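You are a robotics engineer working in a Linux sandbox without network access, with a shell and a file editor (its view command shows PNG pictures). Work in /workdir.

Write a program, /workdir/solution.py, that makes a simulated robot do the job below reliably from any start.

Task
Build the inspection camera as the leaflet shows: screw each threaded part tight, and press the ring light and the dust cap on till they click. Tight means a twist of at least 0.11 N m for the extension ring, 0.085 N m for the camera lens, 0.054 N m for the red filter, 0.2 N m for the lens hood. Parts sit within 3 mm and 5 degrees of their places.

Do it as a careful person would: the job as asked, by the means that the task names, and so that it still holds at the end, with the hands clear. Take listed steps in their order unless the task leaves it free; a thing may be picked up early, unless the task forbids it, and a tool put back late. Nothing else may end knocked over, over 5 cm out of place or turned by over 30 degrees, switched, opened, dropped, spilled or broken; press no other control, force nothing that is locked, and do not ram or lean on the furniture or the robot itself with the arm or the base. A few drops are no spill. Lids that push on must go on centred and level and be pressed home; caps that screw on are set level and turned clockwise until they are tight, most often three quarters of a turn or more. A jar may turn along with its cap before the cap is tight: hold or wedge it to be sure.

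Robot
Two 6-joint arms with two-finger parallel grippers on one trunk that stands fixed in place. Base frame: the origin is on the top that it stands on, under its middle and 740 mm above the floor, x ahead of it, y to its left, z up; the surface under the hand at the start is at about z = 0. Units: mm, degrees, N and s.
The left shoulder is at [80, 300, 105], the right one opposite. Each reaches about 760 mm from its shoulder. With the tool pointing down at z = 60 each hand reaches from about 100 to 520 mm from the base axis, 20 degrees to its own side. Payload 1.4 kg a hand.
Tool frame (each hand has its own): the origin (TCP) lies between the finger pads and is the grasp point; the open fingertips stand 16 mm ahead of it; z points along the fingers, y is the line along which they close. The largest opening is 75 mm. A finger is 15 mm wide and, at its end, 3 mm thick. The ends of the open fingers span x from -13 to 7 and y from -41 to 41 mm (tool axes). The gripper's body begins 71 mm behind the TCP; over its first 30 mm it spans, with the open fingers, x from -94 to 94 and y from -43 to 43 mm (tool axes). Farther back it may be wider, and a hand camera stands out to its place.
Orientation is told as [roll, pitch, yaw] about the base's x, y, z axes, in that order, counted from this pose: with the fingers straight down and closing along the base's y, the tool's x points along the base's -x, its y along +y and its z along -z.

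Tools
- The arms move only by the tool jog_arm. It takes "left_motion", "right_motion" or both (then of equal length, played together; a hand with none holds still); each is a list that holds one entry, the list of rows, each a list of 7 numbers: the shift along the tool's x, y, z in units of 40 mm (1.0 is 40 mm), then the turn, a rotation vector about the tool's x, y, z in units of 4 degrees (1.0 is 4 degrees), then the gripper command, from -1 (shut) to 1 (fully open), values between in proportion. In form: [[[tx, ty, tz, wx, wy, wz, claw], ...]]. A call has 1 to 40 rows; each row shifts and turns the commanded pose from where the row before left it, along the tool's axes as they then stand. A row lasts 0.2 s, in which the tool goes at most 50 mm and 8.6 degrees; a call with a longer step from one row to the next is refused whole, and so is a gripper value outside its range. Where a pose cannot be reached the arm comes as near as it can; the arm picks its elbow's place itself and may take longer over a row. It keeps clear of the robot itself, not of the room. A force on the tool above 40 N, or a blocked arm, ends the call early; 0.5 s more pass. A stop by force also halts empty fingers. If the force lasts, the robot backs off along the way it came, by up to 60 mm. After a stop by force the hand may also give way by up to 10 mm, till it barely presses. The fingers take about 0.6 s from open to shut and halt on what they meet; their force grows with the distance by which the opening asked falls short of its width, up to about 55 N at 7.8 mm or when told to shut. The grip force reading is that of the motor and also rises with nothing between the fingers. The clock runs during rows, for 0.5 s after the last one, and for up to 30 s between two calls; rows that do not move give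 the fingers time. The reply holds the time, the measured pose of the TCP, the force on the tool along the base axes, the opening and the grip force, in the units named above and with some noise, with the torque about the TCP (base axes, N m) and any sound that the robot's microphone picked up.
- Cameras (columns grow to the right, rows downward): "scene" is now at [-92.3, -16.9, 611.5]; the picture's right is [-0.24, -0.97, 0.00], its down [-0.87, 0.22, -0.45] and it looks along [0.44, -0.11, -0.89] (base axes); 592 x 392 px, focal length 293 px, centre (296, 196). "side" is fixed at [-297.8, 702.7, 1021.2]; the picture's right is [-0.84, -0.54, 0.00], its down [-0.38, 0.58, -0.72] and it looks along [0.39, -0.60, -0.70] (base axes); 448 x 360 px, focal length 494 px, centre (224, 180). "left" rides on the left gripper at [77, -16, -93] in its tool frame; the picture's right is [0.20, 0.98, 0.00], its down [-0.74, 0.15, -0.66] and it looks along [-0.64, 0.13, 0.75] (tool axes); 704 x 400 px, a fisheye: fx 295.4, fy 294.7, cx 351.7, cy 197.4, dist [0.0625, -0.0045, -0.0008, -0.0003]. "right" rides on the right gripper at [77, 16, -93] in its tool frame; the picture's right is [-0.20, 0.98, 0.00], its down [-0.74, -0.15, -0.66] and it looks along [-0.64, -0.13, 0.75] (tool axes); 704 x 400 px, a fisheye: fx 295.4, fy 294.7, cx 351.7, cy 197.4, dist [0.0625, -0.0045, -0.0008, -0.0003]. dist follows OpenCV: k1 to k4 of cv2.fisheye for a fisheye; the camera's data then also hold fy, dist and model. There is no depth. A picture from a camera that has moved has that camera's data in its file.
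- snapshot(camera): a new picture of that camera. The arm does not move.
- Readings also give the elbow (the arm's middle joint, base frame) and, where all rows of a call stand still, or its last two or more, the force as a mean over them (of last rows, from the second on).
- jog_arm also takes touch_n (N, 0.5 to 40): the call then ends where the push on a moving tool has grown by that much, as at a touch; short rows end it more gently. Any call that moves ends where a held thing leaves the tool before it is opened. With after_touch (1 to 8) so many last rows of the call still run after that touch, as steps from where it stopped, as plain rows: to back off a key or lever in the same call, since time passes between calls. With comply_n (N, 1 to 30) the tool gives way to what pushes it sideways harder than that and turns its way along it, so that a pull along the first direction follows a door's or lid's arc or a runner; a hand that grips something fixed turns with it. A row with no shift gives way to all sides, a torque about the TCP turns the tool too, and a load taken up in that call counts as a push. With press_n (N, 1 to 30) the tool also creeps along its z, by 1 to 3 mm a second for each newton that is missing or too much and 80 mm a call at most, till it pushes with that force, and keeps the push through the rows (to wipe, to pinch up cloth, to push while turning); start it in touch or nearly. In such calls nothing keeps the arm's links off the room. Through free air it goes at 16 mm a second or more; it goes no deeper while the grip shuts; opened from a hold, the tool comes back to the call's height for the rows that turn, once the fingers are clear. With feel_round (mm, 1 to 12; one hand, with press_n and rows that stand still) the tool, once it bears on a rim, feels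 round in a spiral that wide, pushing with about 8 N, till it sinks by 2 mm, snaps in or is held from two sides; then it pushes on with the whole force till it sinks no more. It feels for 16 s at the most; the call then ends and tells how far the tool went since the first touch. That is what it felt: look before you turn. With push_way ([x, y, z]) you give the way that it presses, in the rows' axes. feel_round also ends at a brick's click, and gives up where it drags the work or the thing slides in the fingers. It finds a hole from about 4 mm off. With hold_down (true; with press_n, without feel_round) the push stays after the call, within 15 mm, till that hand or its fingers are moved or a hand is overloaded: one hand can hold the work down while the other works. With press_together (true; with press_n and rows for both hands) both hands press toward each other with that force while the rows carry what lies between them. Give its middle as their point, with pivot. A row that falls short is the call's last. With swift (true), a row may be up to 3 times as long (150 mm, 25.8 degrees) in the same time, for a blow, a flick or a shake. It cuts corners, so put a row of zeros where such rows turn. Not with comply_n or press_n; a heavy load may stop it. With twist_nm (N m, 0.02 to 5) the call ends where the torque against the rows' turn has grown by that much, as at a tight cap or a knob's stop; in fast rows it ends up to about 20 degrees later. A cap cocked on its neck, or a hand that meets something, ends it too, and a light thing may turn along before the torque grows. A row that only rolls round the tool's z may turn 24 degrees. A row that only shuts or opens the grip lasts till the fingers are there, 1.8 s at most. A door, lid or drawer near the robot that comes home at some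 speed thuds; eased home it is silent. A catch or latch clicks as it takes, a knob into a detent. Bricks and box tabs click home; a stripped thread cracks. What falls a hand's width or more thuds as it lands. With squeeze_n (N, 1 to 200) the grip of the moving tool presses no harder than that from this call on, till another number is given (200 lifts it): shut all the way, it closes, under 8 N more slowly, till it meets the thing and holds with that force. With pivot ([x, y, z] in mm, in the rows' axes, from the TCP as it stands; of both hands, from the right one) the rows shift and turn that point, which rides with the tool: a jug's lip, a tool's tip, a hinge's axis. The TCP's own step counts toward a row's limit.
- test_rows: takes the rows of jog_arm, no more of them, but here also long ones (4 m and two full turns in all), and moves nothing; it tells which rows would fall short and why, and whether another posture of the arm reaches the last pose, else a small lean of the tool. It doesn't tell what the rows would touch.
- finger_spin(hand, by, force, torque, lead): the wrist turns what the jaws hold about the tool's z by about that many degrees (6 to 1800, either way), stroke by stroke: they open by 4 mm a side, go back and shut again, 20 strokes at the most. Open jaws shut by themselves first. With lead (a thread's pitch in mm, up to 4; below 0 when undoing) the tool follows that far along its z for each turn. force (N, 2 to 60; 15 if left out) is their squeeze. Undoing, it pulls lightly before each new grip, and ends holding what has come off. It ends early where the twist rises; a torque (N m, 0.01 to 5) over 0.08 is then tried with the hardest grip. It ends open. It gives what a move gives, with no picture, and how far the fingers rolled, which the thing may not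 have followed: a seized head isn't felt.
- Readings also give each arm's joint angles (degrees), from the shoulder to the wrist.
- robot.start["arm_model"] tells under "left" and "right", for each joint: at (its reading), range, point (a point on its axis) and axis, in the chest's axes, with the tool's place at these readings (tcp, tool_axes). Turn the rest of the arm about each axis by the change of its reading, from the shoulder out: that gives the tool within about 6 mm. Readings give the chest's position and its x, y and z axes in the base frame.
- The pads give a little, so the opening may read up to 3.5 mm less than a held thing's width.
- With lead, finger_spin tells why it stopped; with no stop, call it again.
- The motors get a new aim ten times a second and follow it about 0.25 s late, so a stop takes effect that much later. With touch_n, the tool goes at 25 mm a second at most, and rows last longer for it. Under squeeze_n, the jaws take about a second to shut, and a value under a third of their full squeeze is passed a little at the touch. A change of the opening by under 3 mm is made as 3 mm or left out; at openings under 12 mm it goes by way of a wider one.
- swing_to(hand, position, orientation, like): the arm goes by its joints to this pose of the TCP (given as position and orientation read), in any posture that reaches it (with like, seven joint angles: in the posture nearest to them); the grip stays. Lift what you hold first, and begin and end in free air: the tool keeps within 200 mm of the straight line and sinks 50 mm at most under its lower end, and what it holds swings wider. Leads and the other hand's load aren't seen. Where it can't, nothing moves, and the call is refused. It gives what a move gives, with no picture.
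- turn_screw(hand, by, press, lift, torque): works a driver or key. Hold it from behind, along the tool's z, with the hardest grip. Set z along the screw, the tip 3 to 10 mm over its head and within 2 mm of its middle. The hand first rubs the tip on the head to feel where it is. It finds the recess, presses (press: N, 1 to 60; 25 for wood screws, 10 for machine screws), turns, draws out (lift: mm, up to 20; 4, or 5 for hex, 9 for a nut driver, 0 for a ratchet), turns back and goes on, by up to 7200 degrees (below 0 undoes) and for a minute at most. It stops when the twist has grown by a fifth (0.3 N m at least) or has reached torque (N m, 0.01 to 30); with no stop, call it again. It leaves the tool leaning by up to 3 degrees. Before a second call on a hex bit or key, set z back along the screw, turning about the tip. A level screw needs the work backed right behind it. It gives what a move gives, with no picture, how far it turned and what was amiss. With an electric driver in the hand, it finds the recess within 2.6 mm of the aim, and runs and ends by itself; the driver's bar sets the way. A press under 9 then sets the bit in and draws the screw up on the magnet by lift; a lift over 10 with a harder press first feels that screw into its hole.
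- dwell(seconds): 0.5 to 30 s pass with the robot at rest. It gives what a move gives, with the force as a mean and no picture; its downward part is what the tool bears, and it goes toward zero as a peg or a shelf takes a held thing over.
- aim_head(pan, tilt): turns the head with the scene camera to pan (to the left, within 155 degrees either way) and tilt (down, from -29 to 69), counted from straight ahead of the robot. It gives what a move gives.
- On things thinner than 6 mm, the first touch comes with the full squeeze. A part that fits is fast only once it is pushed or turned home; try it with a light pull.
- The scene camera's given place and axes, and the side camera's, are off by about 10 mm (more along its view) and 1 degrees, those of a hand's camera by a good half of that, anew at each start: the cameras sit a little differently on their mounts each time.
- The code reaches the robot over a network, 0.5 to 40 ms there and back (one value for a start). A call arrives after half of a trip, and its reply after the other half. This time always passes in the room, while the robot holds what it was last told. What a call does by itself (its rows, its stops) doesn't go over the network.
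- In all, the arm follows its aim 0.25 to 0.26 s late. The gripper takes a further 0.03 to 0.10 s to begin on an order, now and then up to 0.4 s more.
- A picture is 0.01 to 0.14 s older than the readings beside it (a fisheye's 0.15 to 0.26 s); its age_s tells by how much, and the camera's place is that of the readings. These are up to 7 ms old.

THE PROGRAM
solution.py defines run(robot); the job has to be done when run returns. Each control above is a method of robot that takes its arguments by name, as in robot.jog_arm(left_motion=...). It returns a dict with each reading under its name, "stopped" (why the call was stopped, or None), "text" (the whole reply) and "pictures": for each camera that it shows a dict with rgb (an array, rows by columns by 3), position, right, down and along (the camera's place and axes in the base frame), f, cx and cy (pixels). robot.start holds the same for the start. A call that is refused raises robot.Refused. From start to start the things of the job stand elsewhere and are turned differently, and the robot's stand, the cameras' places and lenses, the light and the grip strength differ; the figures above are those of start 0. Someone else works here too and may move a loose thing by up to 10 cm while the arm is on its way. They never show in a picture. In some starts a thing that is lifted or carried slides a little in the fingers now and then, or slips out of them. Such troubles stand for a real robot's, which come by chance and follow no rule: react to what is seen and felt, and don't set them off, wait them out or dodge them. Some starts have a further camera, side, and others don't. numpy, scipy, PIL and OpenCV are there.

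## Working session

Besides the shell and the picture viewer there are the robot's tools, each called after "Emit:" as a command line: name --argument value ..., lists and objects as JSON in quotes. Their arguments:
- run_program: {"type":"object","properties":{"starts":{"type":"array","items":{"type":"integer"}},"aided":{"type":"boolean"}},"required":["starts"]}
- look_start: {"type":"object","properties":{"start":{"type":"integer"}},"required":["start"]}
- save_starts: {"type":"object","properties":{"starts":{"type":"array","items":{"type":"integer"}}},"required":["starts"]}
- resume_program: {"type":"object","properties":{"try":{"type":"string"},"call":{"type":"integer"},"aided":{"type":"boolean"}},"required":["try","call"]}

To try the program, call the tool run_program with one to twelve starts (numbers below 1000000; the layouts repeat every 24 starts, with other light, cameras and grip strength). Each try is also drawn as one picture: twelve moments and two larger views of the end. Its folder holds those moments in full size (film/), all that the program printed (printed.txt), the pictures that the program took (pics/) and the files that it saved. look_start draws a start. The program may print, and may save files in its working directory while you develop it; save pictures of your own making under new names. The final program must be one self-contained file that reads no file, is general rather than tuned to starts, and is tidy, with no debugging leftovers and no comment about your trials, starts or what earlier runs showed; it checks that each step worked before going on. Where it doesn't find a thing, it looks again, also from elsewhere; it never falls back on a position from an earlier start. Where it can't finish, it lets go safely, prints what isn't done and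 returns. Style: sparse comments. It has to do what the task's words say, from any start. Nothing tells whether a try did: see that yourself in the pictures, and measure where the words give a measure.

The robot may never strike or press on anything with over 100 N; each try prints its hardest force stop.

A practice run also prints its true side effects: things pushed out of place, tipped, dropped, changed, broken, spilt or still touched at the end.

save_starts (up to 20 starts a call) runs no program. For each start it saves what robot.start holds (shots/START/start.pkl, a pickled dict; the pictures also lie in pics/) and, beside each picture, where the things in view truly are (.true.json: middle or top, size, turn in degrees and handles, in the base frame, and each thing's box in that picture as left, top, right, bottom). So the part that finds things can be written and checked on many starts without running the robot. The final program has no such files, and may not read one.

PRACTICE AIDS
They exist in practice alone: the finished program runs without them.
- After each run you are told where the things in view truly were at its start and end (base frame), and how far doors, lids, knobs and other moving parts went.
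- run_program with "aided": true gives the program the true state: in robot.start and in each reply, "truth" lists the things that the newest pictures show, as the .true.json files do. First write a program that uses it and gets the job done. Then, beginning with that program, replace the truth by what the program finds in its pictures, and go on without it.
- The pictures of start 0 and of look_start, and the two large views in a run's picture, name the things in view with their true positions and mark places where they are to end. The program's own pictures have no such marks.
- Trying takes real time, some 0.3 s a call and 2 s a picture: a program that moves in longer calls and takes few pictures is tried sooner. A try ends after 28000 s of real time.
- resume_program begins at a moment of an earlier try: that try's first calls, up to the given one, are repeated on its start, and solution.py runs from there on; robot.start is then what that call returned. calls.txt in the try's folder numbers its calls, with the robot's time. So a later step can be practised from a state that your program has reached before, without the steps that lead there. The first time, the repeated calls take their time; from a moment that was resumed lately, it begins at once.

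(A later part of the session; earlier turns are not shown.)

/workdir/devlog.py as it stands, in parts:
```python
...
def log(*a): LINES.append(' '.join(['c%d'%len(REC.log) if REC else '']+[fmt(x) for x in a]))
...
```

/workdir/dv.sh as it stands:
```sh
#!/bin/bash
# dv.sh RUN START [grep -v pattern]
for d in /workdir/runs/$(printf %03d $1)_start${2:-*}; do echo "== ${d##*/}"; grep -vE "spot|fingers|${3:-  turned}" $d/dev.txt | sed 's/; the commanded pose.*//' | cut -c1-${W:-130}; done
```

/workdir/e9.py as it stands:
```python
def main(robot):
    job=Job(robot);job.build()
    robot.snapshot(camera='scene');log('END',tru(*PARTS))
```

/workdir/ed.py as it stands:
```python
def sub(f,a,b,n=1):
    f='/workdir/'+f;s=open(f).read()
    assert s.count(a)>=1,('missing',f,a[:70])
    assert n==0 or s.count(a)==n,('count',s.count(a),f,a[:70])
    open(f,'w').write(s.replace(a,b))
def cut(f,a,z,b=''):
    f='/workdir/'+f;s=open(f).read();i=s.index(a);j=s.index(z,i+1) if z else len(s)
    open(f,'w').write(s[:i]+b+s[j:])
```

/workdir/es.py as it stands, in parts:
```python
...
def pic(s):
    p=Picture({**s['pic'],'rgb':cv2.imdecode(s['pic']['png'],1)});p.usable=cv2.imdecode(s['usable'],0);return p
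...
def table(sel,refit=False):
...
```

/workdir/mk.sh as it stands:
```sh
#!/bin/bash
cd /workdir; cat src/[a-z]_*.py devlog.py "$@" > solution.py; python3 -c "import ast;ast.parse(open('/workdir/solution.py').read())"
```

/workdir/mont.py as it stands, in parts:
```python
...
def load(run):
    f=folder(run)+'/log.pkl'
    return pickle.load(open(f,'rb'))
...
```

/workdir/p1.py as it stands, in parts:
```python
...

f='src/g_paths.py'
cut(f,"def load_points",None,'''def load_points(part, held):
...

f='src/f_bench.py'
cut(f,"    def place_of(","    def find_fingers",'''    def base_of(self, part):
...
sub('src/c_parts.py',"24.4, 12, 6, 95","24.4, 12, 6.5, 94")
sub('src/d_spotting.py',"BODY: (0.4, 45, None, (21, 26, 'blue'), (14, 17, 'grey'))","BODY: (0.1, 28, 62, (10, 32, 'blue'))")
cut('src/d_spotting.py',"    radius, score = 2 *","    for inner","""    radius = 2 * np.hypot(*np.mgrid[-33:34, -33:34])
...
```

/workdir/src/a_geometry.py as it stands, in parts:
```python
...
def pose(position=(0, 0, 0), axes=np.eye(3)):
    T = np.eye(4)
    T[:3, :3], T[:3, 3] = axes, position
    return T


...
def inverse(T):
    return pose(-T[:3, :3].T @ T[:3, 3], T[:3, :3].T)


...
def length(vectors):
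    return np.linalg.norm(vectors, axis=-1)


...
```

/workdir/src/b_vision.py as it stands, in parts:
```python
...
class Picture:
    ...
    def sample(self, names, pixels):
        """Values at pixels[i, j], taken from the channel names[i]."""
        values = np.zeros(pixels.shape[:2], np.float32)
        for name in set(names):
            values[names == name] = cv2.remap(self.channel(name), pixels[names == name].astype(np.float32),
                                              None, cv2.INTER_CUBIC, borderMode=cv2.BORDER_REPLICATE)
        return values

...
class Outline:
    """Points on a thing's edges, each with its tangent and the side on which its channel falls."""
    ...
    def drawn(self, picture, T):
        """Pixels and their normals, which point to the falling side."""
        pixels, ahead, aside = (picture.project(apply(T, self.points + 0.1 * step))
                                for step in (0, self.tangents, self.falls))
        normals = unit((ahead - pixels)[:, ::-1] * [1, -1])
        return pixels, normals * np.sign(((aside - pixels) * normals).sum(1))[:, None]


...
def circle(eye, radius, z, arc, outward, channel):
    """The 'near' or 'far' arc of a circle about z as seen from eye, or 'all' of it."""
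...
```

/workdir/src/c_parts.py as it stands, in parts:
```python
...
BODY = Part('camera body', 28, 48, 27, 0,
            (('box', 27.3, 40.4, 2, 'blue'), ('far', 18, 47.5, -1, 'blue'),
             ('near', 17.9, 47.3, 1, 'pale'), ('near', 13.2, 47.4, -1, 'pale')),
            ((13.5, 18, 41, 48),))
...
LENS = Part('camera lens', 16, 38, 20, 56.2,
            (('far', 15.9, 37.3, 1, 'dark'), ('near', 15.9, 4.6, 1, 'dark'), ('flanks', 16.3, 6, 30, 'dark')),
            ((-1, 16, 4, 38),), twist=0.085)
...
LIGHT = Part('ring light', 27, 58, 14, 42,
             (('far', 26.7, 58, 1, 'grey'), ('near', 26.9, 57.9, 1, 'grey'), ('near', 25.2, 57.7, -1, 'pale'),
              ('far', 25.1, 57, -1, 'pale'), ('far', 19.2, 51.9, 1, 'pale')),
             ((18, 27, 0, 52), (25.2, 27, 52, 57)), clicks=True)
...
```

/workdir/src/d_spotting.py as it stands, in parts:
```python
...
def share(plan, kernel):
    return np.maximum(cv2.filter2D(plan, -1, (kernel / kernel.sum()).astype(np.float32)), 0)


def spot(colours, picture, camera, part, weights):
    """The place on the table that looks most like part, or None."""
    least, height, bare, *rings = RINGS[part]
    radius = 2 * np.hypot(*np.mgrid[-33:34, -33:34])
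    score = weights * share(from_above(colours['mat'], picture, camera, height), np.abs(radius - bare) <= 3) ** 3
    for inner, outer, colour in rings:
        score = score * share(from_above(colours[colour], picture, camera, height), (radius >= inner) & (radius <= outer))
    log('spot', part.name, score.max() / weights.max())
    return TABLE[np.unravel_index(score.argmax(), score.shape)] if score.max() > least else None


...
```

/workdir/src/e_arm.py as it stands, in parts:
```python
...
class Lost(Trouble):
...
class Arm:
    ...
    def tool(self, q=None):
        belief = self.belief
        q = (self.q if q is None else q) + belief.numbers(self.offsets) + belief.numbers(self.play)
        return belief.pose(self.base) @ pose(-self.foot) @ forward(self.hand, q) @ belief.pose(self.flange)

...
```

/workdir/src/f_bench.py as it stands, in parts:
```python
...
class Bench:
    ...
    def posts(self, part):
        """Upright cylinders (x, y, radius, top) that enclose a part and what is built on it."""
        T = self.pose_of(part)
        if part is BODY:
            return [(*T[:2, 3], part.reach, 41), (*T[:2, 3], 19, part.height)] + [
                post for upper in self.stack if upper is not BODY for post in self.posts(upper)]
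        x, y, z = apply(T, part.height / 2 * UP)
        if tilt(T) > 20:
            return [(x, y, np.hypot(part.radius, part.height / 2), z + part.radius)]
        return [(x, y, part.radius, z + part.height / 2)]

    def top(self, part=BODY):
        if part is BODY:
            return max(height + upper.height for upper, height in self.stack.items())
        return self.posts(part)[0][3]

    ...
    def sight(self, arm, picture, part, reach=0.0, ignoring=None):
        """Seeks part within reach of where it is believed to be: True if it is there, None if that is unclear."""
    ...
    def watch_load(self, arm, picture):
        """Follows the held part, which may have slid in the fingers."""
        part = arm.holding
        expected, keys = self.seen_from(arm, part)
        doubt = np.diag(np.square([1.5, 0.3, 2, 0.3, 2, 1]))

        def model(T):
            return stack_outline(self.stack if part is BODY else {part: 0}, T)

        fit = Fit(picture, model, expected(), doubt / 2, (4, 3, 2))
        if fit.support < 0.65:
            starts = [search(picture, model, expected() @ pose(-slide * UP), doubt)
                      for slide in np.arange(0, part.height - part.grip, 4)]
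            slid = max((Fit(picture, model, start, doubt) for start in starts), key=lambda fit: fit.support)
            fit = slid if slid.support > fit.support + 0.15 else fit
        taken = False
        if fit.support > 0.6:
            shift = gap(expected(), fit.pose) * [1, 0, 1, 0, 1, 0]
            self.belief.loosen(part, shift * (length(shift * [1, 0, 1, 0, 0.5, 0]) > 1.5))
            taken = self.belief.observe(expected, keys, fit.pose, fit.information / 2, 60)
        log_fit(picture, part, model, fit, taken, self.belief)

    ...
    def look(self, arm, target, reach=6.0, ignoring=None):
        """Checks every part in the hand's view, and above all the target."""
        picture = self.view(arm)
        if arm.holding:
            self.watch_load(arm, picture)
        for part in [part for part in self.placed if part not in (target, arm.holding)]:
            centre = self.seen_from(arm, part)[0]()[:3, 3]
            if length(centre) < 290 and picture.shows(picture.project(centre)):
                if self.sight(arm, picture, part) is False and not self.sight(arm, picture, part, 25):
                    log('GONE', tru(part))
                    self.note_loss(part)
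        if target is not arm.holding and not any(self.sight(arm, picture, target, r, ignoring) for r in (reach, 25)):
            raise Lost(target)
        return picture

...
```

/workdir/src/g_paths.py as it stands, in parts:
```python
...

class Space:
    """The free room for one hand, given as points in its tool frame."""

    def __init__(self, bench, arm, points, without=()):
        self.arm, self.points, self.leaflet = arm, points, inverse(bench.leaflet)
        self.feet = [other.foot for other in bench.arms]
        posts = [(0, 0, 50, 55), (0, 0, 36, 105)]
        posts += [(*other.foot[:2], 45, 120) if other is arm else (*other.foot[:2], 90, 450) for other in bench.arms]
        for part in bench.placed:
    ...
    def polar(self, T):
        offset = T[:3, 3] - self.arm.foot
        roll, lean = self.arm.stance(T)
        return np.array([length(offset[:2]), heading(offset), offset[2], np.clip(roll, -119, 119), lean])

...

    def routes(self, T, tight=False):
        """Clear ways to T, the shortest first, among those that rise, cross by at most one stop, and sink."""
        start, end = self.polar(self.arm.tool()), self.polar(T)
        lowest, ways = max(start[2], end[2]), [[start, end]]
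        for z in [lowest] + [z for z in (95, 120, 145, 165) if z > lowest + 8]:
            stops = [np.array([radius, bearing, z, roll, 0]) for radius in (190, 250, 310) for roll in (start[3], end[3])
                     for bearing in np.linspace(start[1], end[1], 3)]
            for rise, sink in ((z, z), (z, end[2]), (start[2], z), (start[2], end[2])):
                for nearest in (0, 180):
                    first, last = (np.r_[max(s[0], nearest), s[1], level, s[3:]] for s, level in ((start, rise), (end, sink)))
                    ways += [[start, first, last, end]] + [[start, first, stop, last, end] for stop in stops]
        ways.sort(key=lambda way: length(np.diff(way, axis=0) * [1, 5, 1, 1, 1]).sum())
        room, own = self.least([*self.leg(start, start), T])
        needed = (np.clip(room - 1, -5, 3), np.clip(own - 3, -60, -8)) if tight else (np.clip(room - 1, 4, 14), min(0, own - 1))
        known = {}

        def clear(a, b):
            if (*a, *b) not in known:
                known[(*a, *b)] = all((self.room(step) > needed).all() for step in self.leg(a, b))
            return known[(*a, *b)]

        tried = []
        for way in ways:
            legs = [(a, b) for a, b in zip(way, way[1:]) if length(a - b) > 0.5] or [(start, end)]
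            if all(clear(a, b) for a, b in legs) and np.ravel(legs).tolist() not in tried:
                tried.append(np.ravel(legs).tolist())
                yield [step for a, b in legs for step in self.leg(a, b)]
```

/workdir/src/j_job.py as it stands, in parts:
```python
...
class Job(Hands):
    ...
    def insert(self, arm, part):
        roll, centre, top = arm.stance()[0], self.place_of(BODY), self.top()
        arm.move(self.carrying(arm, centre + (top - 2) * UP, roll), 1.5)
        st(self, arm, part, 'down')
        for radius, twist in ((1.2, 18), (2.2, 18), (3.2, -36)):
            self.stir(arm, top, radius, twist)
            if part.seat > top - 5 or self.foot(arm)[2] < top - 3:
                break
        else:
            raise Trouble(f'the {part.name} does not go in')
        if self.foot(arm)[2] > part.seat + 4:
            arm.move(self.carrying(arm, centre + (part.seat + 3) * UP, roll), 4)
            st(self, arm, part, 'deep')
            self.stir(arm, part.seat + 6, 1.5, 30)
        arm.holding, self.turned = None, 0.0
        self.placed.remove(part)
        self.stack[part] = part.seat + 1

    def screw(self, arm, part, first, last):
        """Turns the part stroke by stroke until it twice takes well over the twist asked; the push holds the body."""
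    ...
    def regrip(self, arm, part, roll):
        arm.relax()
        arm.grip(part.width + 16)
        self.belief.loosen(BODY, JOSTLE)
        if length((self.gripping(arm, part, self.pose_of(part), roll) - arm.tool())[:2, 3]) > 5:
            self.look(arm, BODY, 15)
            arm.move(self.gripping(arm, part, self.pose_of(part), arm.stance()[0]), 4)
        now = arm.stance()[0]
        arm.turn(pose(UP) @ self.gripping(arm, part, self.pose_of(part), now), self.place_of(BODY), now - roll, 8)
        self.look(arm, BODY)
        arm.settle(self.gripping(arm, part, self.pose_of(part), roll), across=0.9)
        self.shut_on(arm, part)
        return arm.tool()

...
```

View /workdir/v/a.png

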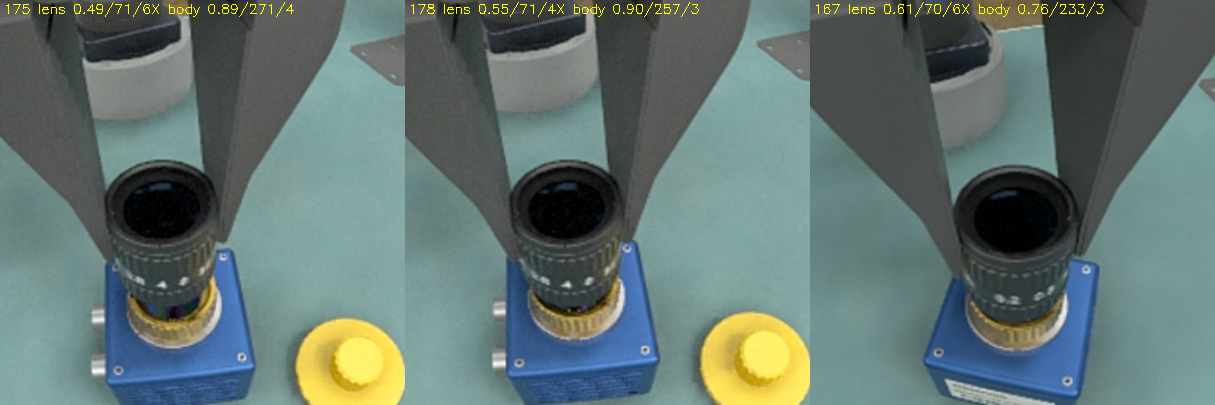

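```bash
cd /workdir && cat cal.py; cat es.py; ls sets
```

```text
from es import *
# first held look after each pick only
sel=[];seen=set()
for s in S:
    if s['held']:
        if (s['run'],s['part']) in seen: continue
        seen.add((s['run'],s['part']))
    if s['support']>0.55 and length(s['pose'][:3,3])<260: sel.append(s)
keys=[(p.name,i,k) for p in PARTS for i,e in enumerate(p.edges) for k in (1,2) if e[0] in('near','far') or k==1 and e[0]=='flanks']+[(p.name,'seat') for p in PARTS[1:]]
ix={k:i for i,k in enumerate(keys)};tot=np.zeros(len(keys));seat={p.name:p.seat for p in PARTS}
for s in sel:
    s['done']={k:abs(h-{'lens hood':95 if s['run']=='17.4' else 93.3,'dust cap':112 if s['run']=='17.4' else 110.2}.get(k,BY[k].seat))<0.5 for k,h in s['stack'].items()}
sel=[s for s in sel if all(s['done'].values())];print(len(sel))
for it in range(3):
    A=np.eye(len(keys))/0.5**2;b=-tot/0.5**2
    for s in sel:
        if len(s['stack'])>1: s['stack']={k:seat[k] for k in s['stack']}
        p=pic(s);T=s['pose']=Fit(p,model(s),s['pose'],np.diag(np.square([1,1,1,.7,.7,3])),(3,2)).pose
        o=model(s)(T);o.keep(p.shows(p.project(apply(T,o.points))))
        if len(o.points)<30: continue
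        e,n,st=find_edges(p,o,T,4 if it==0 else 2.5)
        ms=lambda P,T=T:((e-p.project(apply(T,P)))*n).sum(1)
        r=ms(o.points);Jp=np.column_stack([(r-ms(o.points,T@nudge(d*.01)))/.01 for d in np.eye(6)])
        dr=(r-ms(o.points+.01*unit(o.points*[1,1,0])))/.01;dz=(r-ms(o.points+.01*UP))/.01
        nm=np.array(names(s,T))[np.argmax(o.warps[:,2::3],1)];J=np.zeros((len(r),len(keys)))
        for k,i in ix.items():
            if k[0] not in s['stack']: continue
            if k[1]=='seat': J[:,i]=dz*(o.owners==k[0])*(len(s['stack'])>1)
            else: J[:,i]=(dr if k[2]==1 else dz)*(nm=='%s%d%s'%(SH[k[0]],k[1],BY[k[0]].edges[k[1]][0][:2]))
        w=np.clip(st/8,0,1)**2/(1+(r/(2.5 if it==0 else 1.2))**2)**2/1.5**2*(3 if s['held'] else 1)
        g=gap(T,s['guess']);P=np.diag(1/np.square([1,1,1,.5,.5,30]));P=P/(1+g@P@g/10)
        H=Jp.T@(w[:,None]*Jp)+P;C=J.T@(w[:,None]*Jp);gp=Jp.T@(w*r)+P@g
        A+=J.T@(w[:,None]*J)-C@np.linalg.solve(H,C.T);b+=J.T@(w*r)-C@np.linalg.solve(H,gp)
    d=np.linalg.solve(A,b);tot+=d
    for k,i in ix.items():
        if k[1]=='seat': seat[k[0]]+=d[i]
        else:
            E=[list(e) for e in BY[k[0]].edges];E[k[1]][k[2]]+=d[i];BY[k[0]].edges=tuple(map(tuple,E))
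for p in PARTS: print(p.name,'seat %.1f'%seat[p.name],[(e[0],round(float(e[1]),1),round(float(e[2]),1)) for e in p.edges])
# edge statistics on dumped sightings
import glob,pickle,sys,collections
import types;m=types.ModuleType('sol');sys.modules['sol']=m
exec(''.join(open(f).read() for f in sorted(glob.glob('/workdir/src/[a-d]_*.py'))),m.__dict__);globals().update({k:v for k,v in m.__dict__.items() if not k.startswith('__')})
np.set_printoptions(precision=2,suppress=True,linewidth=200)
BY={p.name:p for p in PARTS};SH=dict(zip(BY,'body ext lens filt light diff hood cap'.split()))
S=sum([pickle.load(open(f,'rb')) for f in sorted(glob.glob('/workdir/sets/*.pkl'))],[])
def pic(s):
    p=Picture({**s['pic'],'rgb':cv2.imdecode(s['pic']['png'],1)});p.usable=cv2.imdecode(s['usable'],0);return p
def model(s):
    st={BY[k]:h for k,h in s['stack'].items()};bl=[(BY[k],T) for k,T in s['blockers']]
    return lambda T:stack_outline(st,T,bl)
def names(s,T):
    eye=inverse(T)[:3,3];out=[]
    for k,h in s['stack'].items():
        for i,e in enumerate(BY[k].edges):
            n=len(box(eye,*e[1:])) if e[0]=='box' else 2 if e[0]=='flanks' else 1
            out+=['%s%d%s'%(SH[k],i,e[0][:2])]*n
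    return out
def pieces(s,p,T):
    o=model(s)(T);o.keep(p.shows(p.project(apply(T,o.points))))
    if not len(o.points): return {}
    e,n,st=find_edges(p,o,T,3);miss=((e-p.project(apply(T,o.points)))*n).sum(1)
    idx=np.array(names(s,T))[np.argmax(o.warps[:,2::3],1)]
    return {k:(miss[idx==k],st[idx==k]) for k in set(idx)}
def table(sel,refit=False):
    acc=collections.defaultdict(list);sup=[]
    for s in sel:
        p=pic(s);T=s['pose'];su=s['support']
        if refit: f=Fit(p,model(s),T,np.diag(np.square([2,2,2,1.5,1.5,3])),(4,3,2,2));T=f.pose;su=f.support
        sup.append(su);s['new']=su;s['T']=T
        for k,(mi,st) in pieces(s,p,T).items():
            if len(mi)>4: acc[k].append((len(mi),np.mean((abs(mi)<1)&(st>2.5)),np.median(mi),np.median(st)))
    print('  n',len(sel),'support pct 0/10/50',np.percentile(sup,[0,10,50]))
    print('  ',' | '.join('%s n%d s%.2f m%.1f±%.1f g%.0f'%(k,a[:,0].mean(),a[:,1].mean(),np.median(a[:,2]),a[:,2].std(),np.median(a[:,3])) for k in sorted(acc) for a in [np.array(acc[k])] if len(a)>len(sel)/4))
if __name__=='__main__':
    for name in BY:
        for tag,sel in (('loose',[s for s in S if s['part']==name and len(s['stack'])==1 and not s['held'] and length(s['pose'][:3,3])<215]),('held',[s for s in S if s['part']==name and s['held']]),('top',[s for s in S if len(s['stack'])>1 and list(s['stack'])[-1]==name])):
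            sel=[s for s in sel if s['support']>0.45]
            if sel and (len(sys.argv)<2 or SH[name] in sys.argv[1]): print(name,tag);table(sel[::max(1,len(sel)//50)],True)
18.0.pkl
18.10.pkl
18.11.pkl
18.12.pkl
18.14.pkl
18.2.pkl
18.5.pkl
18.8.pkl
```

```bash
cd /workdir && export OMP_NUM_THREADS=1 && cat > /tmp/l.py <<'E'
import sys;sys.path.insert(0,'/workdir');sys.argv=sys.argv[:1]
from es import *
base=LENS.edges
name='camera lens'
for extra in [(),(('far',11,35,1,'dark'),('near',11,36.5,1,'dark'))]:
    LENS.edges=base+extra
    for tag,sel in (('loose',[s for s in S if s['part']==name and len(s['stack'])==1 and not s['held'] and length(s['pose'][:3,3])<215]),('held',[s for s in S if s['part']==name and s['held']]),('top',[s for s in S if len(s['stack'])>1 and list(s['stack'])[-1]==name])):
        sel=[s for s in sel if s['support']>0.45]
        print(tag);table(sel[::max(1,len(sel)//50)],True)
E
python3 /tmp/l.py
```

```text
loose
  n 51 support pct 0/10/50 [0.69 0.83 0.93]
   lens0fa n37 s0.92 m-0.1±0.2 g22 | lens1ne n33 s0.98 m0.0±0.1 g15 | lens2fl n35 s0.74 m-0.0±0.1 g17
held
  n 32 support pct 0/10/50 [0.56 0.67 0.74]
   lens0fa n23 s0.97 m-0.0±0.2 g33 | lens1ne n35 s0.58 m-0.1±0.7 g16 | lens2fl n10 s0.71 m0.0±0.4 g17
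top
  n 83 support pct 0/10/50 [0.76 0.81 0.9 ]
   body0bo n158 s0.86 m-0.1±0.2 g13 | body1fa n9 s0.97 m0.2±0.3 g24 | body2ne n39 s0.96 m0.2±0.3 g32 | lens0fa n39 s0.92 m0.0±0.4 g31 | lens1ne n35 s0.88 m0.1±0.3 g19 | lens2fl n38 s0.76 m0.1±0.2 g23
loose
  n 51 support pct 0/10/50 [0.69 0.83 0.93]
   lens0fa n37 s0.92 m-0.1±0.2 g22 | lens1ne n33 s0.98 m0.0±0.1 g15 | lens2fl n35 s0.74 m-0.0±0.1 g17
held
  n 32 support pct 0/10/50 [0.56 0.67 0.74]
   lens0fa n23 s0.97 m-0.0±0.2 g33 | lens1ne n35 s0.58 m-0.1±0.7 g16 | lens2fl n10 s0.71 m0.0±0.4 g17
top
  n 83 support pct 0/10/50 [0.76 0.81 0.9 ]
   body0bo n158 s0.86 m-0.1±0.2 g13 | body1fa n9 s0.97 m0.2±0.3 g24 | body2ne n39 s0.96 m0.2±0.3 g32 | lens0fa n39 s0.92 m0.0±0.4 g31 | lens1ne n35 s0.88 m0.1±0.3 g19 | lens2fl n38 s0.76 m0.1±0.2 g23
```

```bash
cd /workdir && export OMP_NUM_THREADS=1 && cat > /tmp/l.py <<'E'
import sys;sys.path.insert(0,'/workdir');sys.argv=sys.argv[:1]
from es import *
name='camera lens'
sel=[s for s in S if s['part']==name and len(s['stack'])==1 and length(s['pose'][:3,3])<200 and s['support']>0.8]
print(len(sel))
P=[pic(s) for s in sel]
for arc in('far','near'):
  print(arc,'   r:',np.arange(9,15.1,.5))
  for z in (33,34,35,36,37,38):
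    row=[]
    for r in np.arange(9,15.1,.5):
        v=[]
        for s,p in zip(sel,P):
            o=Outline([(*circle(inverse(s['pose'])[:3,3],r,z,arc,1,'dark'),'x')]);px,n=o.drawn(p,s['pose'])
            a=p.sample(o.channels,px[:,None]+np.array([-.5,.5])[:,None]*n[:,None]);v.append(np.median(a[:,0]-a[:,1]))
        row.append(np.median(v))
    print(z,np.round(row,0))
E
python3 /tmp/l.py
```

```text
28
far    r: [ 9.   9.5 10.  10.5 11.  11.5 12.  12.5 13.  13.5 14.  14.5 15. ]
33 [-0. -0.  0.  2.  4.  3.  1. -0. -1. -2. -2. -1.  1.]
34 [-0. -0.  2.  4.  3.  1. -0. -1. -2. -2. -0.  2.  6.]
35 [ 0.  1.  3.  2.  0. -1. -1. -2. -1.  1.  5.  7.  6.]
36 [ 2.  2.  1. -0. -1. -2. -2. -1.  2.  6.  7.  5.  3.]
37 [ 1.  0. -1. -1. -1. -1.  0.  3.  8.  7.  3.  2. 11.]
38 [-0. -1. -1. -1. -0.  1.  5.  9.  5.  2.  5. 16. 25.]
near    r: [ 9.   9.5 10.  10.5 11.  11.5 12.  12.5 13.  13.5 14.  14.5 15. ]
33 [ 0.  1.  3.  6.  6.  3.  3.  3.  3.  1. -1.  0.  2.]
34 [ 0.  0.  1.  4.  6.  5.  2.  3.  4.  3.  0. -1.  0.]
35 [ 0.  0.  0.  1.  3.  5.  5.  2.  3.  5.  3.  0. -2.]
36 [0. 0. 0. 0. 1. 3. 4. 4. 2. 3. 5. 4. 0.]
37 [0. 0. 0. 0. 1. 1. 1. 4. 3. 3. 4. 5. 5.]
38 [0. 0. 0. 0. 0. 0. 1. 1. 2. 4. 4. 4. 5.]
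```

```bash
cd /workdir && export OMP_NUM_THREADS=1 && PYTHONPATH=/workdir python3 - <<'E'
from ed import *
sub('src/f_bench.py',"fit = slid if slid.support > fit.support + 0.15 else fit","fit = slid if slid.support > max(0.7, fit.support + 0.22) else fit")
E
python3 shadow.py '' '18.[08]' | cut -c1-400; ./mk.sh e9.py
```

```text
xy rms 0.81 z mean -0.73 sd 0.62 worst []
surprise 50/90/99 [ 1.6  5.9 12.7] taken 0.98 held taken 0.96 target support [0.42 0.78 0.96]
 lost 18.0 139 camera body s0.17 n231 su2([7.4, -7.3, -0.0, 0.0, -0.1, -33.6], [2.0, 2.1, 0.3]) s0.22 n214 su2([-28.7, -13.8, 0.1, 0.0, 0.1, -29.7], [2.0, 2.1, 0.3])
```

Emit:
run_program --starts '[8,11,14,1]' --aided true

```text
start 8: the program ran to its end; ended at 1102 s after 582 calls; force stops 0; side effects: none; picture: runs/019_start8/film.png
truly, at the start (base frame, mm): camera body middle [333.0, -73.0, 24.0], turned 66.0 degrees; diffuser ring middle [281.0, -292.0, 6.0], turned -15.0 degrees; extension ring middle [235.0, -48.0, 8.0], turned -2.0 degrees; camera lens middle [307.0, -168.0, 19.0], turned -68.0 degrees; red filter middle [301.0, 177.0, 6.0], turned 109.0 degrees; ring light middle [172.0, -354.0, 29.0], turned 109.0 degrees; lens hood middle [235.0, -203.0, 11.0], turned -95.0 degrees; dust cap middle [225.0, -119.0, 10.0], turned -157.0 degrees; leaflet middle [553.0, -233.0, 133.0], turned -80.0 degrees
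truly, at the end (base frame, mm): camera body middle [198.0, 5.0, 24.0], turned -80.0 degrees; diffuser ring middle [194.0, 4.0, 100.0], turned -2.0 degrees; extension ring middle [194.0, 4.0, 52.0], turned 33.0 degrees; camera lens middle [194.0, 4.0, 75.0], turned -145.0 degrees; red filter middle [194.0, 4.0, 97.0], turned -33.0 degrees; ring light middle [193.0, 4.0, 71.0], turned -153.0 degrees; lens hood middle [193.0, 4.0, 104.0], turned -70.0 degrees; dust cap middle [193.0, 4.0, 120.0], turned -154.0 degrees; leaflet middle [553.0, -233.0, 133.0], turned -80.0 degrees
The camera is built.

start 11: the program ran to its end; ended at 1010 s after 511 calls; force stops 0; side effects: none; picture: runs/019_start11/film.png
truly, at the start (base frame, mm): camera body middle [227.0, -155.0, 24.0], turned 9.0 degrees; diffuser ring middle [151.0, -432.0, 6.0], turned 141.0 degrees; extension ring middle [344.0, 173.0, 8.0], turned 132.0 degrees; camera lens middle [154.0, 129.0, 19.0], turned 13.0 degrees; red filter middle [232.0, 13.0, 6.0], turned 108.0 degrees; ring light middle [358.0, -352.0, 29.0], turned -99.0 degrees; lens hood middle [268.0, -247.0, 11.0], turned 3.0 degrees; dust cap middle [350.0, -266.0, 10.0], turned 9.0 degrees; leaflet middle [580.0, -44.0, 133.0], turned -88.0 degrees
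truly, at the end (base frame, mm): camera body middle [228.0, -164.0, 24.0], turned -141.0 degrees; diffuser ring middle [151.0, -432.0, 6.0], turned 141.0 degrees; extension ring middle [225.0, -161.0, 52.0], turned 39.0 degrees; camera lens middle [225.0, -161.0, 75.0], turned -122.0 degrees; red filter middle [225.0, -161.0, 97.0], turned 9.0 degrees; ring light middle [224.0, -160.0, 77.0], turned -75.0 degrees; lens hood middle [268.0, -247.0, 11.0], turned 3.0 degrees; dust cap middle [350.0, -266.0, 10.0], turned 9.0 degrees
Not mounted: ring light, diffuser ring, lens hood, dust cap

start 14: the program ran to its end; ended at 1030 s after 524 calls; force stops 0; side effects: none; picture: runs/019_start14/film.png
truly, at the start (base frame, mm): camera body middle [206.0, -177.0, 24.0], turned 173.0 degrees; diffuser ring middle [246.0, -297.0, 6.0], turned -103.0 degrees; extension ring middle [281.0, -24.0, 8.0], turned 68.0 degrees; camera lens middle [256.0, -89.0, 19.0], turned -145.0 degrees; red filter middle [126.0, 143.0, 6.0], turned -66.0 degrees; ring light middle [115.0, -150.0, 29.0], turned -151.0 degrees; lens hood middle [353.0, -95.0, 11.0], turned -169.0 degrees; dust cap middle [219.0, 53.0, 10.0], turned -161.0 degrees; leaflet middle [546.0, -91.0, 133.0], turned -81.0 degrees
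truly, at the end (base frame, mm): camera body middle [211.0, -168.0, 24.0], turned -12.0 degrees; diffuser ring middle [210.0, -172.0, 100.0], turned -119.0 degrees; extension ring middle [210.0, -172.0, 52.0], turned -90.0 degrees; camera lens middle [210.0, -172.0, 75.0], turned 63.0 degrees; red filter middle [210.0, -172.0, 97.0], turned -17.0 degrees; ring light middle [210.0, -172.0, 71.0], turned 155.0 degrees; lens hood middle [210.0, -172.0, 104.0], turned 129.0 degrees; dust cap middle [210.0, -172.0, 120.0], turned 156.0 degrees
The camera is built.

start 1: the program ran to its end; ended at 1120 s after 559 calls; force stops 0; side effects: none; picture: runs/019_start1/film.png
truly, at the start (base frame, mm): camera body middle [252.0, 6.0, 24.0], turned -109.0 degrees; diffuser ring middle [368.0, -150.0, 6.0], turned 34.0 degrees; extension ring middle [173.0, 75.0, 8.0], turned -133.0 degrees; camera lens middle [377.0, -34.0, 19.0], turned 10.0 degrees; red filter middle [260.0, 250.0, 6.0], turned -70.0 degrees; ring light middle [256.0, 96.0, 29.0], turned -53.0 degrees; lens hood middle [256.0, -167.0, 11.0], turned -143.0 degrees; dust cap middle [388.0, 105.0, 10.0], turned -41.0 degrees; leaflet middle [564.0, -11.0, 133.0], turned -88.0 degrees
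truly, at the end (base frame, mm): camera body middle [184.0, 4.0, 24.0], turned 76.0 degrees; diffuser ring middle [189.0, 2.0, 100.0], turned -7.0 degrees; extension ring middle [189.0, 3.0, 52.0], turned -68.0 degrees; camera lens middle [189.0, 3.0, 75.0], turned -118.0 degrees; red filter middle [189.0, 3.0, 97.0], turned 163.0 degrees; ring light middle [189.0, 3.0, 71.0], turned -100.0 degrees; lens hood middle [189.0, 2.0, 104.0], turned -161.0 degrees; dust cap middle [189.0, 2.0, 120.0], turned -97.0 degrees
The camera is built.
```

```bash
cd /workdir; W=150 ./dv.sh 19 '11' '  turned' | awk '/filter/{f=1} f' | head -70;  for s in 8 14 1; do W=150 ./dv.sh 19 $s '  turned|over|down|stirred|deep|done|MOUNTED|picked|press|snap'; done
```

```text
c300 picked red filter right 108.00 0.00 31.00
c316 over [-0.4 -0.0 97.3] r108 F-1 T 0.01 true -1,-1,98 t0 y170 | 230,-159 y-84
c317 down [-0.7 -1.1 95.5] r108 F1 T -0.03 true -2,-2,96 t1 y170 | 230,-159 y-84
c318 stirred [-2.0 -0.5 92.9] r90 F1 T 0.02 true -3,-2,94 t1 y152 | 230,-159 y-84
c389 tight after 1141.79
c389 done [1.5 1.9 113.4] r29 F15 T 0.37 true -0,-0,91 t0 y149 | 225,-161 y-140
c393 measured red filter 1.00 [-0.09 -0.14 0.42 -0.53 0.86 0.00]
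c393 MOUNTED filter 225,-161,91 y9 t0 | body 225,-161,0 y-140 t0
c407 picked ring light right 108.00 0.00 53.10
c423 unsettled [1.91 3.53 0.16]
c427 over [0.2 -0.4 107.7] r108 F-2 T 0.04 true -0,-0,107 t1 y94 | 225,-161 y-140
c428 down [-1.1 -1.7 100.9] r108 F-0 T -0.01 true -1,-1,100 t1 y94 | 225,-161 y-140
c429 stirred [-2.6 -0.2 97.8] r90 F-2 T 0.00 true -2,-0,97 t1 y77 | 225,-161 y-140
c430 deep [-1.7 -0.8 48.2] r108 F0 T -0.02 true -2,-1,48 t0 y94 | 225,-161 y-140
c431 stirred [-1.2 0.8 47.6] r78 F1 T 0.06 true -1,1,46 t2 y66 | 225,-161 y-141
c435 TROUBLE the camera body is not where it was light 224,-160,46 y-75 t3 | body 225,-161,0 y-141 t0
c443 tested 23 0 
c445 TROUBLE the camera body is not where it was light 224,-160,46 y-75 t3 | body 225,-161,0 y-141 t0
c449 tested 22 0 
c454 tested 28 0 
c456 TROUBLE the camera body is not where it was light 224,-160,46 y-75 t3 | body 225,-161,0 y-141 t0
c460 tested 28 0 
c465 tested 20 0 
c467 TROUBLE the camera body is not where it was light 224,-160,46 y-75 t3 | body 225,-161,0 y-141 t0
c471 tested 20 0 
c476 tested 28 0 
c478 TROUBLE the camera body is not where it was light 224,-160,46 y-75 t3 | body 225,-161,0 y-141 t0
c482 tested 28 0 
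c487 tested 21 0 
c489 TROUBLE the camera body is not where it was light 224,-160,46 y-75 t3 | body 225,-161,0 y-141 t0
c493 tested 21 0 
c498 tested 27 0 
c504 TROUBLE the camera body is not where it was light 224,-160,46 y-75 t3 | body 225,-161,0 y-141 t0
c508 tested 27 0 
c511 END body 225,-161,0 y-141 t0 | ring 225,-161,44 y39 t0 | lens 225,-161,56 y-122 t0 | filter 225,-161,91 y9 t0 | light 224,-160,46 y-75 t3 | ring 
== 019_start8
c61 carried camera body right [188.00 6.00 0.00]
c139 tight after 1106.40
c143 measured extension ring 0.88 [-0.71 -0.14 -0.01 -0.29 0.13 -0.00]
c243 tight after 1083.18
c247 measured camera lens 0.90 [0.57 0.07 0.24 0.46 -0.54 -0.00]
c253 TROUBLE the red filter is not where it was filter 248,236,0 y113 t0 | body 188,1,0 y17 t0
c273 tested 15 0 
c346 tight after 1155.76
c350 measured red filter 1.00 [0.34 0.07 0.27 0.85 0.55 0.00]
c353 tested 11 7 
c389 measured ring light 0.99 [-0.01 0.17 -0.08 0.07 0.00 -0.00]
c419 measured diffuser ring 1.00 [-0.14 0.17 0.02 0.51 0.49 0.00]
c433 unsettled [1.50 -0.01 0.52]
c490 unsettled [-1.51 0.61 -0.45]
c506 unsettled [-2.60 0.75 -0.92]
c522 unsettled [0.42 -0.04 1.46]
c526 tight after 1080.67
c530 measured lens hood 0.99 [0.08 0.17 -0.01 0.47 0.38 0.00]
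c551 unsettled [-1.66 1.05 0.02]
c578 measured dust cap 1.00 [0.17 -0.09 0.31 0.78 -0.04 0.00]
c578 TROUBLE there is no clear way body 194,4,0 y-80 t0
c582 END body 194,4,0 y-80 t0 | ring 194,4,44 y33 t0 | lens 194,4,56 y-145 t0 | filter 194,4,91 y-33 t0 | light 193,4,42 y-153 t0 | ring 194,4,94 y-2 
== 019_start14
c115 tight after 1107.27
c119 measured extension ring 0.85 [0.14 0.45 -0.42 1.00 -0.43 -0.00]
c208 unsettled [1.27 1.84 2.99]
c212 tight after 1107.20
c216 measured camera lens 0.97 [-0.57 -0.21 0.36 -0.03 0.08 0.00]
c217 tested 23 7 
c308 tight after 1107.43
c312 measured red filter 0.99 [0.03 0.05 0.46 0.94 -0.74 -0.00]
c313 tested 9 7 
c352 measured ring light 0.99 [0.24 -0.34 0.08 0.03 0.08 -0.00]
c381 measured diffuser ring 0.98 [-0.37 -0.50 0.08 -0.07 -0.11 -0.00]
c472 unsettled [0.07 -0.38 2.16]
c478 tight after 1117.34
c482 measured lens hood 0.98 [-0.19 -0.60 -0.10 0.13 0.12 0.00]
c510 unsettled [1.86 1.69 -1.38]
c521 measured dust cap 1.00 [-0.24 -0.03 0.18 0.06 -0.38 0.00]
c524 END body 210,-172,0 y-12 t0 | ring 210,-172,44 y-90 t0 | lens 210,-172,56 y63 t0 | filter 210,-172,91 y-17 t0 | light 210,-172,42 y155 t0 | ring 
== 019_start1
c32 TROUBLE the camera body is not where it was ring 173,75,0 y-133 t0 | body 175,-38,0 y-115 t0
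c40 tested 16 7 
c43 tested 29 7 
c46 tested 29 7 
c47 tested 16 0 
c60 tested 2 0 
c69 carried camera body right [188.00 -26.00 0.00]
c70 tested 29 0 
c73 tested 15 7 
c85 tested 19 0 
c88 tested 4 0 
c134 unsettled [0.70 -1.40 0.87]
c176 unsettled [1.58 -0.10 -1.43]
c180 tight after 1309.42
c184 measured extension ring 0.83 [0.30 -0.45 0.25 -0.94 -0.55 -0.00]
c282 tight after 1151.76
c286 measured camera lens 0.90 [0.45 0.55 0.18 0.16 -0.69 -0.00]
c362 tight after 1106.21
c366 measured red filter 0.99 [0.13 -0.16 0.46 0.02 0.97 -0.00]
c393 unsettled [0.42 -1.00 0.38]
c412 measured ring light 0.97 [-0.81 1.16 0.71 1.00 0.23 0.00]
c444 measured diffuser ring 1.00 [-0.59 0.06 0.02 0.43 0.39 -0.00]
c521 tight after 1105.39
c525 measured lens hood 1.00 [-0.22 0.21 -0.32 0.34 0.23 0.00]
c556 measured dust cap 1.00 [-0.30 -0.38 0.44 0.17 0.29 0.00]
c559 END body 188,3,0 y76 t0 | ring 189,3,44 y-68 t0 | lens 189,3,56 y-118 t0 | filter 189,3,91 y163 t0 | light 189,3,42 y-100 t0 | ring 189,2,94 y-7 
```

```bash
cd /workdir && export OMP_NUM_THREADS=1 && python3 fm.py "19.11:435,445,456" 3 1.5 && python3 - <<'E'
from mont import *
d=load('19.11')
for c in (435,445,456):
    print(c,[(f['name'][:9],round(f['support'],2),f['count'],round(f['surprise']),f['taken']) for f in d['log'][c-1].get('fits',[])])
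d=load('19.8')
for c in range(575,583):
    e=d['log'][c-1];r=e['r'];print(c,e['call'],r.get('left_position'),r.get('left_joint angles'),r.get('right_position'),r.get('right_joint angles'))
E
```

```text
3
435 [('camera bo', np.float64(0.57), 449, 1, False), ('camera bo', np.float64(0.57), 449, 1, False)]
445 [('lens hood', np.float64(0.91), 188, 2, True), ('camera bo', np.float64(0.21), 518, 2, False), ('camera bo', np.float64(0.53), 476, 2, False)]
456 [('camera bo', np.float64(0.12), 499, 0, False), ('camera bo', np.float64(0.2), 510, 0, False)]
575 jog_arm [230.5, 431.0, 141.2] [-37.9, -4.1, 0.0, 104.6, 78.0, 89.9, 1.5] [206.7, -7.7, 134.4] [70.8, 13.5, 0.0, 87.3, 80.8, 89.4, -87.1]
576 jog_arm [230.5, 431.1, 141.2] [-37.9, -4.1, 0.0, 104.6, 78.0, 89.9, 1.5] [208.0, -6.1, 134.8] [70.7, 13.5, 0.0, 87.2, 80.5, 89.6, -87.2]
577 jog_arm [230.5, 431.1, 141.2] [-37.9, -4.1, 0.0, 104.6, 78.0, 89.9, 1.5] [210.4, -3.6, 152.7] [70.5, 13.9, 0.0, 82.6, 84.1, 89.6, -87.5]
578 snapshot None None None None
579 jog_arm [230.5, 431.1, 141.2] [-37.9, -4.1, 0.0, 104.6, 78.0, 89.9, 1.5] [210.7, -3.2, 152.9] [70.5, 13.9, 0.0, 82.6, 84.0, 89.5, -87.4]
580 jog_arm [230.5, 431.1, 141.2] [-37.9, -4.1, 0.0, 104.6, 78.0, 89.9, 1.5] [210.7, -3.2, 153.0] [70.4, 13.9, 0.0, 82.5, 84.0, 89.5, -87.5]
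581 jog_arm [230.5, 431.1, 141.2] [-37.9, -4.1, 0.0, 104.6, 78.0, 89.9, 1.5] [210.9, -3.2, 153.1] [70.4, 13.9, 0.0, 82.5, 84.0, 89.5, -87.5]
582 snapshot None None None None
```

View /workdir/v/a.png

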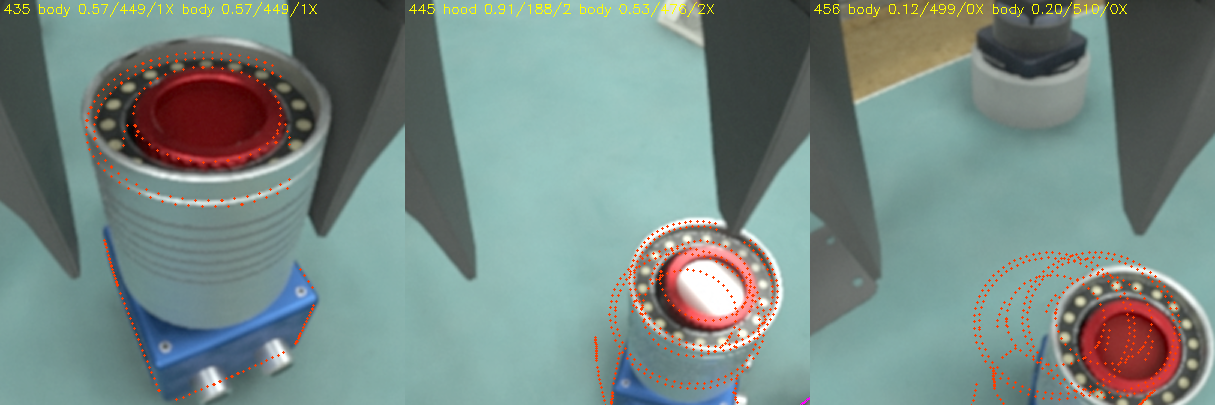

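```bash
cd /workdir && export OMP_NUM_THREADS=1 && PYTHONPATH=/workdir python3 - <<'E'
from ed import *
sub('src/d_spotting.py',"""    score = weights * share(from_above""","""    score = share(from_above""")
sub('src/d_spotting.py',"""    log('spot', part.name, score.max() / weights.max())
""","""    score = score * weights * (score == cv2.dilate(score, np.ones((15, 15))))
    log('spot', part.name, score.max() / weights.max())
""")
sub('src/f_bench.py',"""        if target is not arm.holding and not any(self.sight(arm, picture, target, r, ignoring) for r in (reach, 25)):
            raise Lost(target)
""","""        doubtful = [ignoring] + [part for part in list(self.stack)[1:][-1:] if target is BODY and part is not ignoring]
        if target is not arm.holding and not any(self.sight(arm, picture, target, r, part)
                                                 for r in (reach, 25) for part in doubtful):
            raise Lost(target)
""")
sub('src/f_bench.py',"""        return [(x, y, part.radius, z + part.height / 2)]
""","""        return [(x, y, outer, T[2, 3] + top) for _, outer, _, top in part.tubes]
""")
sub('src/f_bench.py',"""        return self.posts(part)[0][3]""","""        return self.posts(part)[-1][3]""")
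sub('src/j_job.py',"""        self.stack[part] = part.seat + 1

    def screw""","""        self.stack[part] = part.seat + (4 if part is LIGHT else 1)

    def screw""")
sub('src/j_job.py',"""        self.look(arm, BODY)
        arm.settle""","""        self.look(arm, BODY, ignoring=None if part.twist else part)
        arm.settle""")
cut('src/g_paths.py',"    def routes(self, T, tight=False):","        ways.sort(","""    def routes(self, T, tight=False):
        \"\"\"Clear ways to T, the shortest first; a tight one may begin with a step aside.\"\"\"
        start, end = self.polar(self.arm.tool()), self.polar(T)
        ways = crossings(start, end)
        for x in (-55, 55) if tight else ():
            ways += [[start] + way for way in crossings(self.polar(self.arm.tool() @ pose([x, 0, 0])), end)]
""")
sub('src/g_paths.py',"""class Space:""","""def crossings(start, end):
    \"\"\"Ways between two (radius, bearing, z, roll, lean) that rise, cross by at most one stop, and sink.\"\"\"
    lowest, ways = max(start[2], end[2]), [[start, end]]
    for z in [lowest] + [z for z in (95, 120, 145, 165) if z > lowest + 8]:
        stops = [np.array([radius, bearing, z, roll, 0]) for radius in (190, 250, 310) for roll in (start[3], end[3])
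                 for bearing in np.linspace(start[1], end[1], 3)]
        for rise, sink in ((z, z), (z, end[2]), (start[2], z), (start[2], end[2])):
            for nearest in (0, 180):
                first, last = (np.r_[max(s[0], nearest), s[1], level, s[3:]] for s, level in ((start, rise), (end, sink)))
                ways += [[start, first, last, end]] + [[start, first, stop, last, end] for stop in stops]
    return ways


class Space:""")
E
cat ed.py; tail -28 src/g_paths.py
```

```text
def sub(f,a,b,n=1):
    f='/workdir/'+f;s=open(f).read()
    assert s.count(a)>=1,('missing',f,a[:70])
    assert n==0 or s.count(a)==n,('count',s.count(a),f,a[:70])
    open(f,'w').write(s.replace(a,b))
def cut(f,a,z,b=''):
    f='/workdir/'+f;s=open(f).read();i=s.index(a);j=s.index(z,i+1) if z else len(s)
    open(f,'w').write(s[:i]+b+s[j:])
    def leg(self, a, b):
        """Poses between two (radius, bearing, z, roll, lean), on a curve round the arm's foot."""
        count = int(max(length((b - a)[:3] / [20, 4, 20]), length((b - a)[3:]) / 7, abs((b - a)[1:4:2].sum()) / 7)) + 1
        for radius, bearing, z, roll, lean in np.linspace(a, b, count + 1)[1:]:
            yield self.arm.pointing(self.arm.foot + rz(bearing) @ [radius, 0, z], roll, lean)

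    def routes(self, T, tight=False):
        """Clear ways to T, the shortest first; a tight one may begin with a step aside."""
        start, end = self.polar(self.arm.tool()), self.polar(T)
        ways = crossings(start, end)
        for x in (-55, 55) if tight else ():
            ways += [[start] + way for way in crossings(self.polar(self.arm.tool() @ pose([x, 0, 0])), end)]
        ways.sort(key=lambda way: length(np.diff(way, axis=0) * [1, 5, 1, 1, 1]).sum())
        room, own = self.least([*self.leg(start, start), T])
        needed = (np.clip(room - 1, -5, 3), np.clip(own - 3, -60, -8)) if tight else (np.clip(room - 1, 4, 14), min(0, own - 1))
        known = {}

        def clear(a, b):
            if (*a, *b) not in known:
                known[(*a, *b)] = all((self.room(step) > needed).all() for step in self.leg(a, b))
            return known[(*a, *b)]

        tried = []
        for way in ways:
            legs = [(a, b) for a, b in zip(way, way[1:]) if length(a - b) > 0.5] or [(start, end)]
            if all(clear(a, b) for a, b in legs) and np.ravel(legs).tolist() not in tried:
                tried.append(np.ravel(legs).tolist())
                yield [step for a, b in legs for step in self.leg(a, b)]
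```

```bash
cd /workdir && ./mk.sh e9.py
```

```text
(no output)
```

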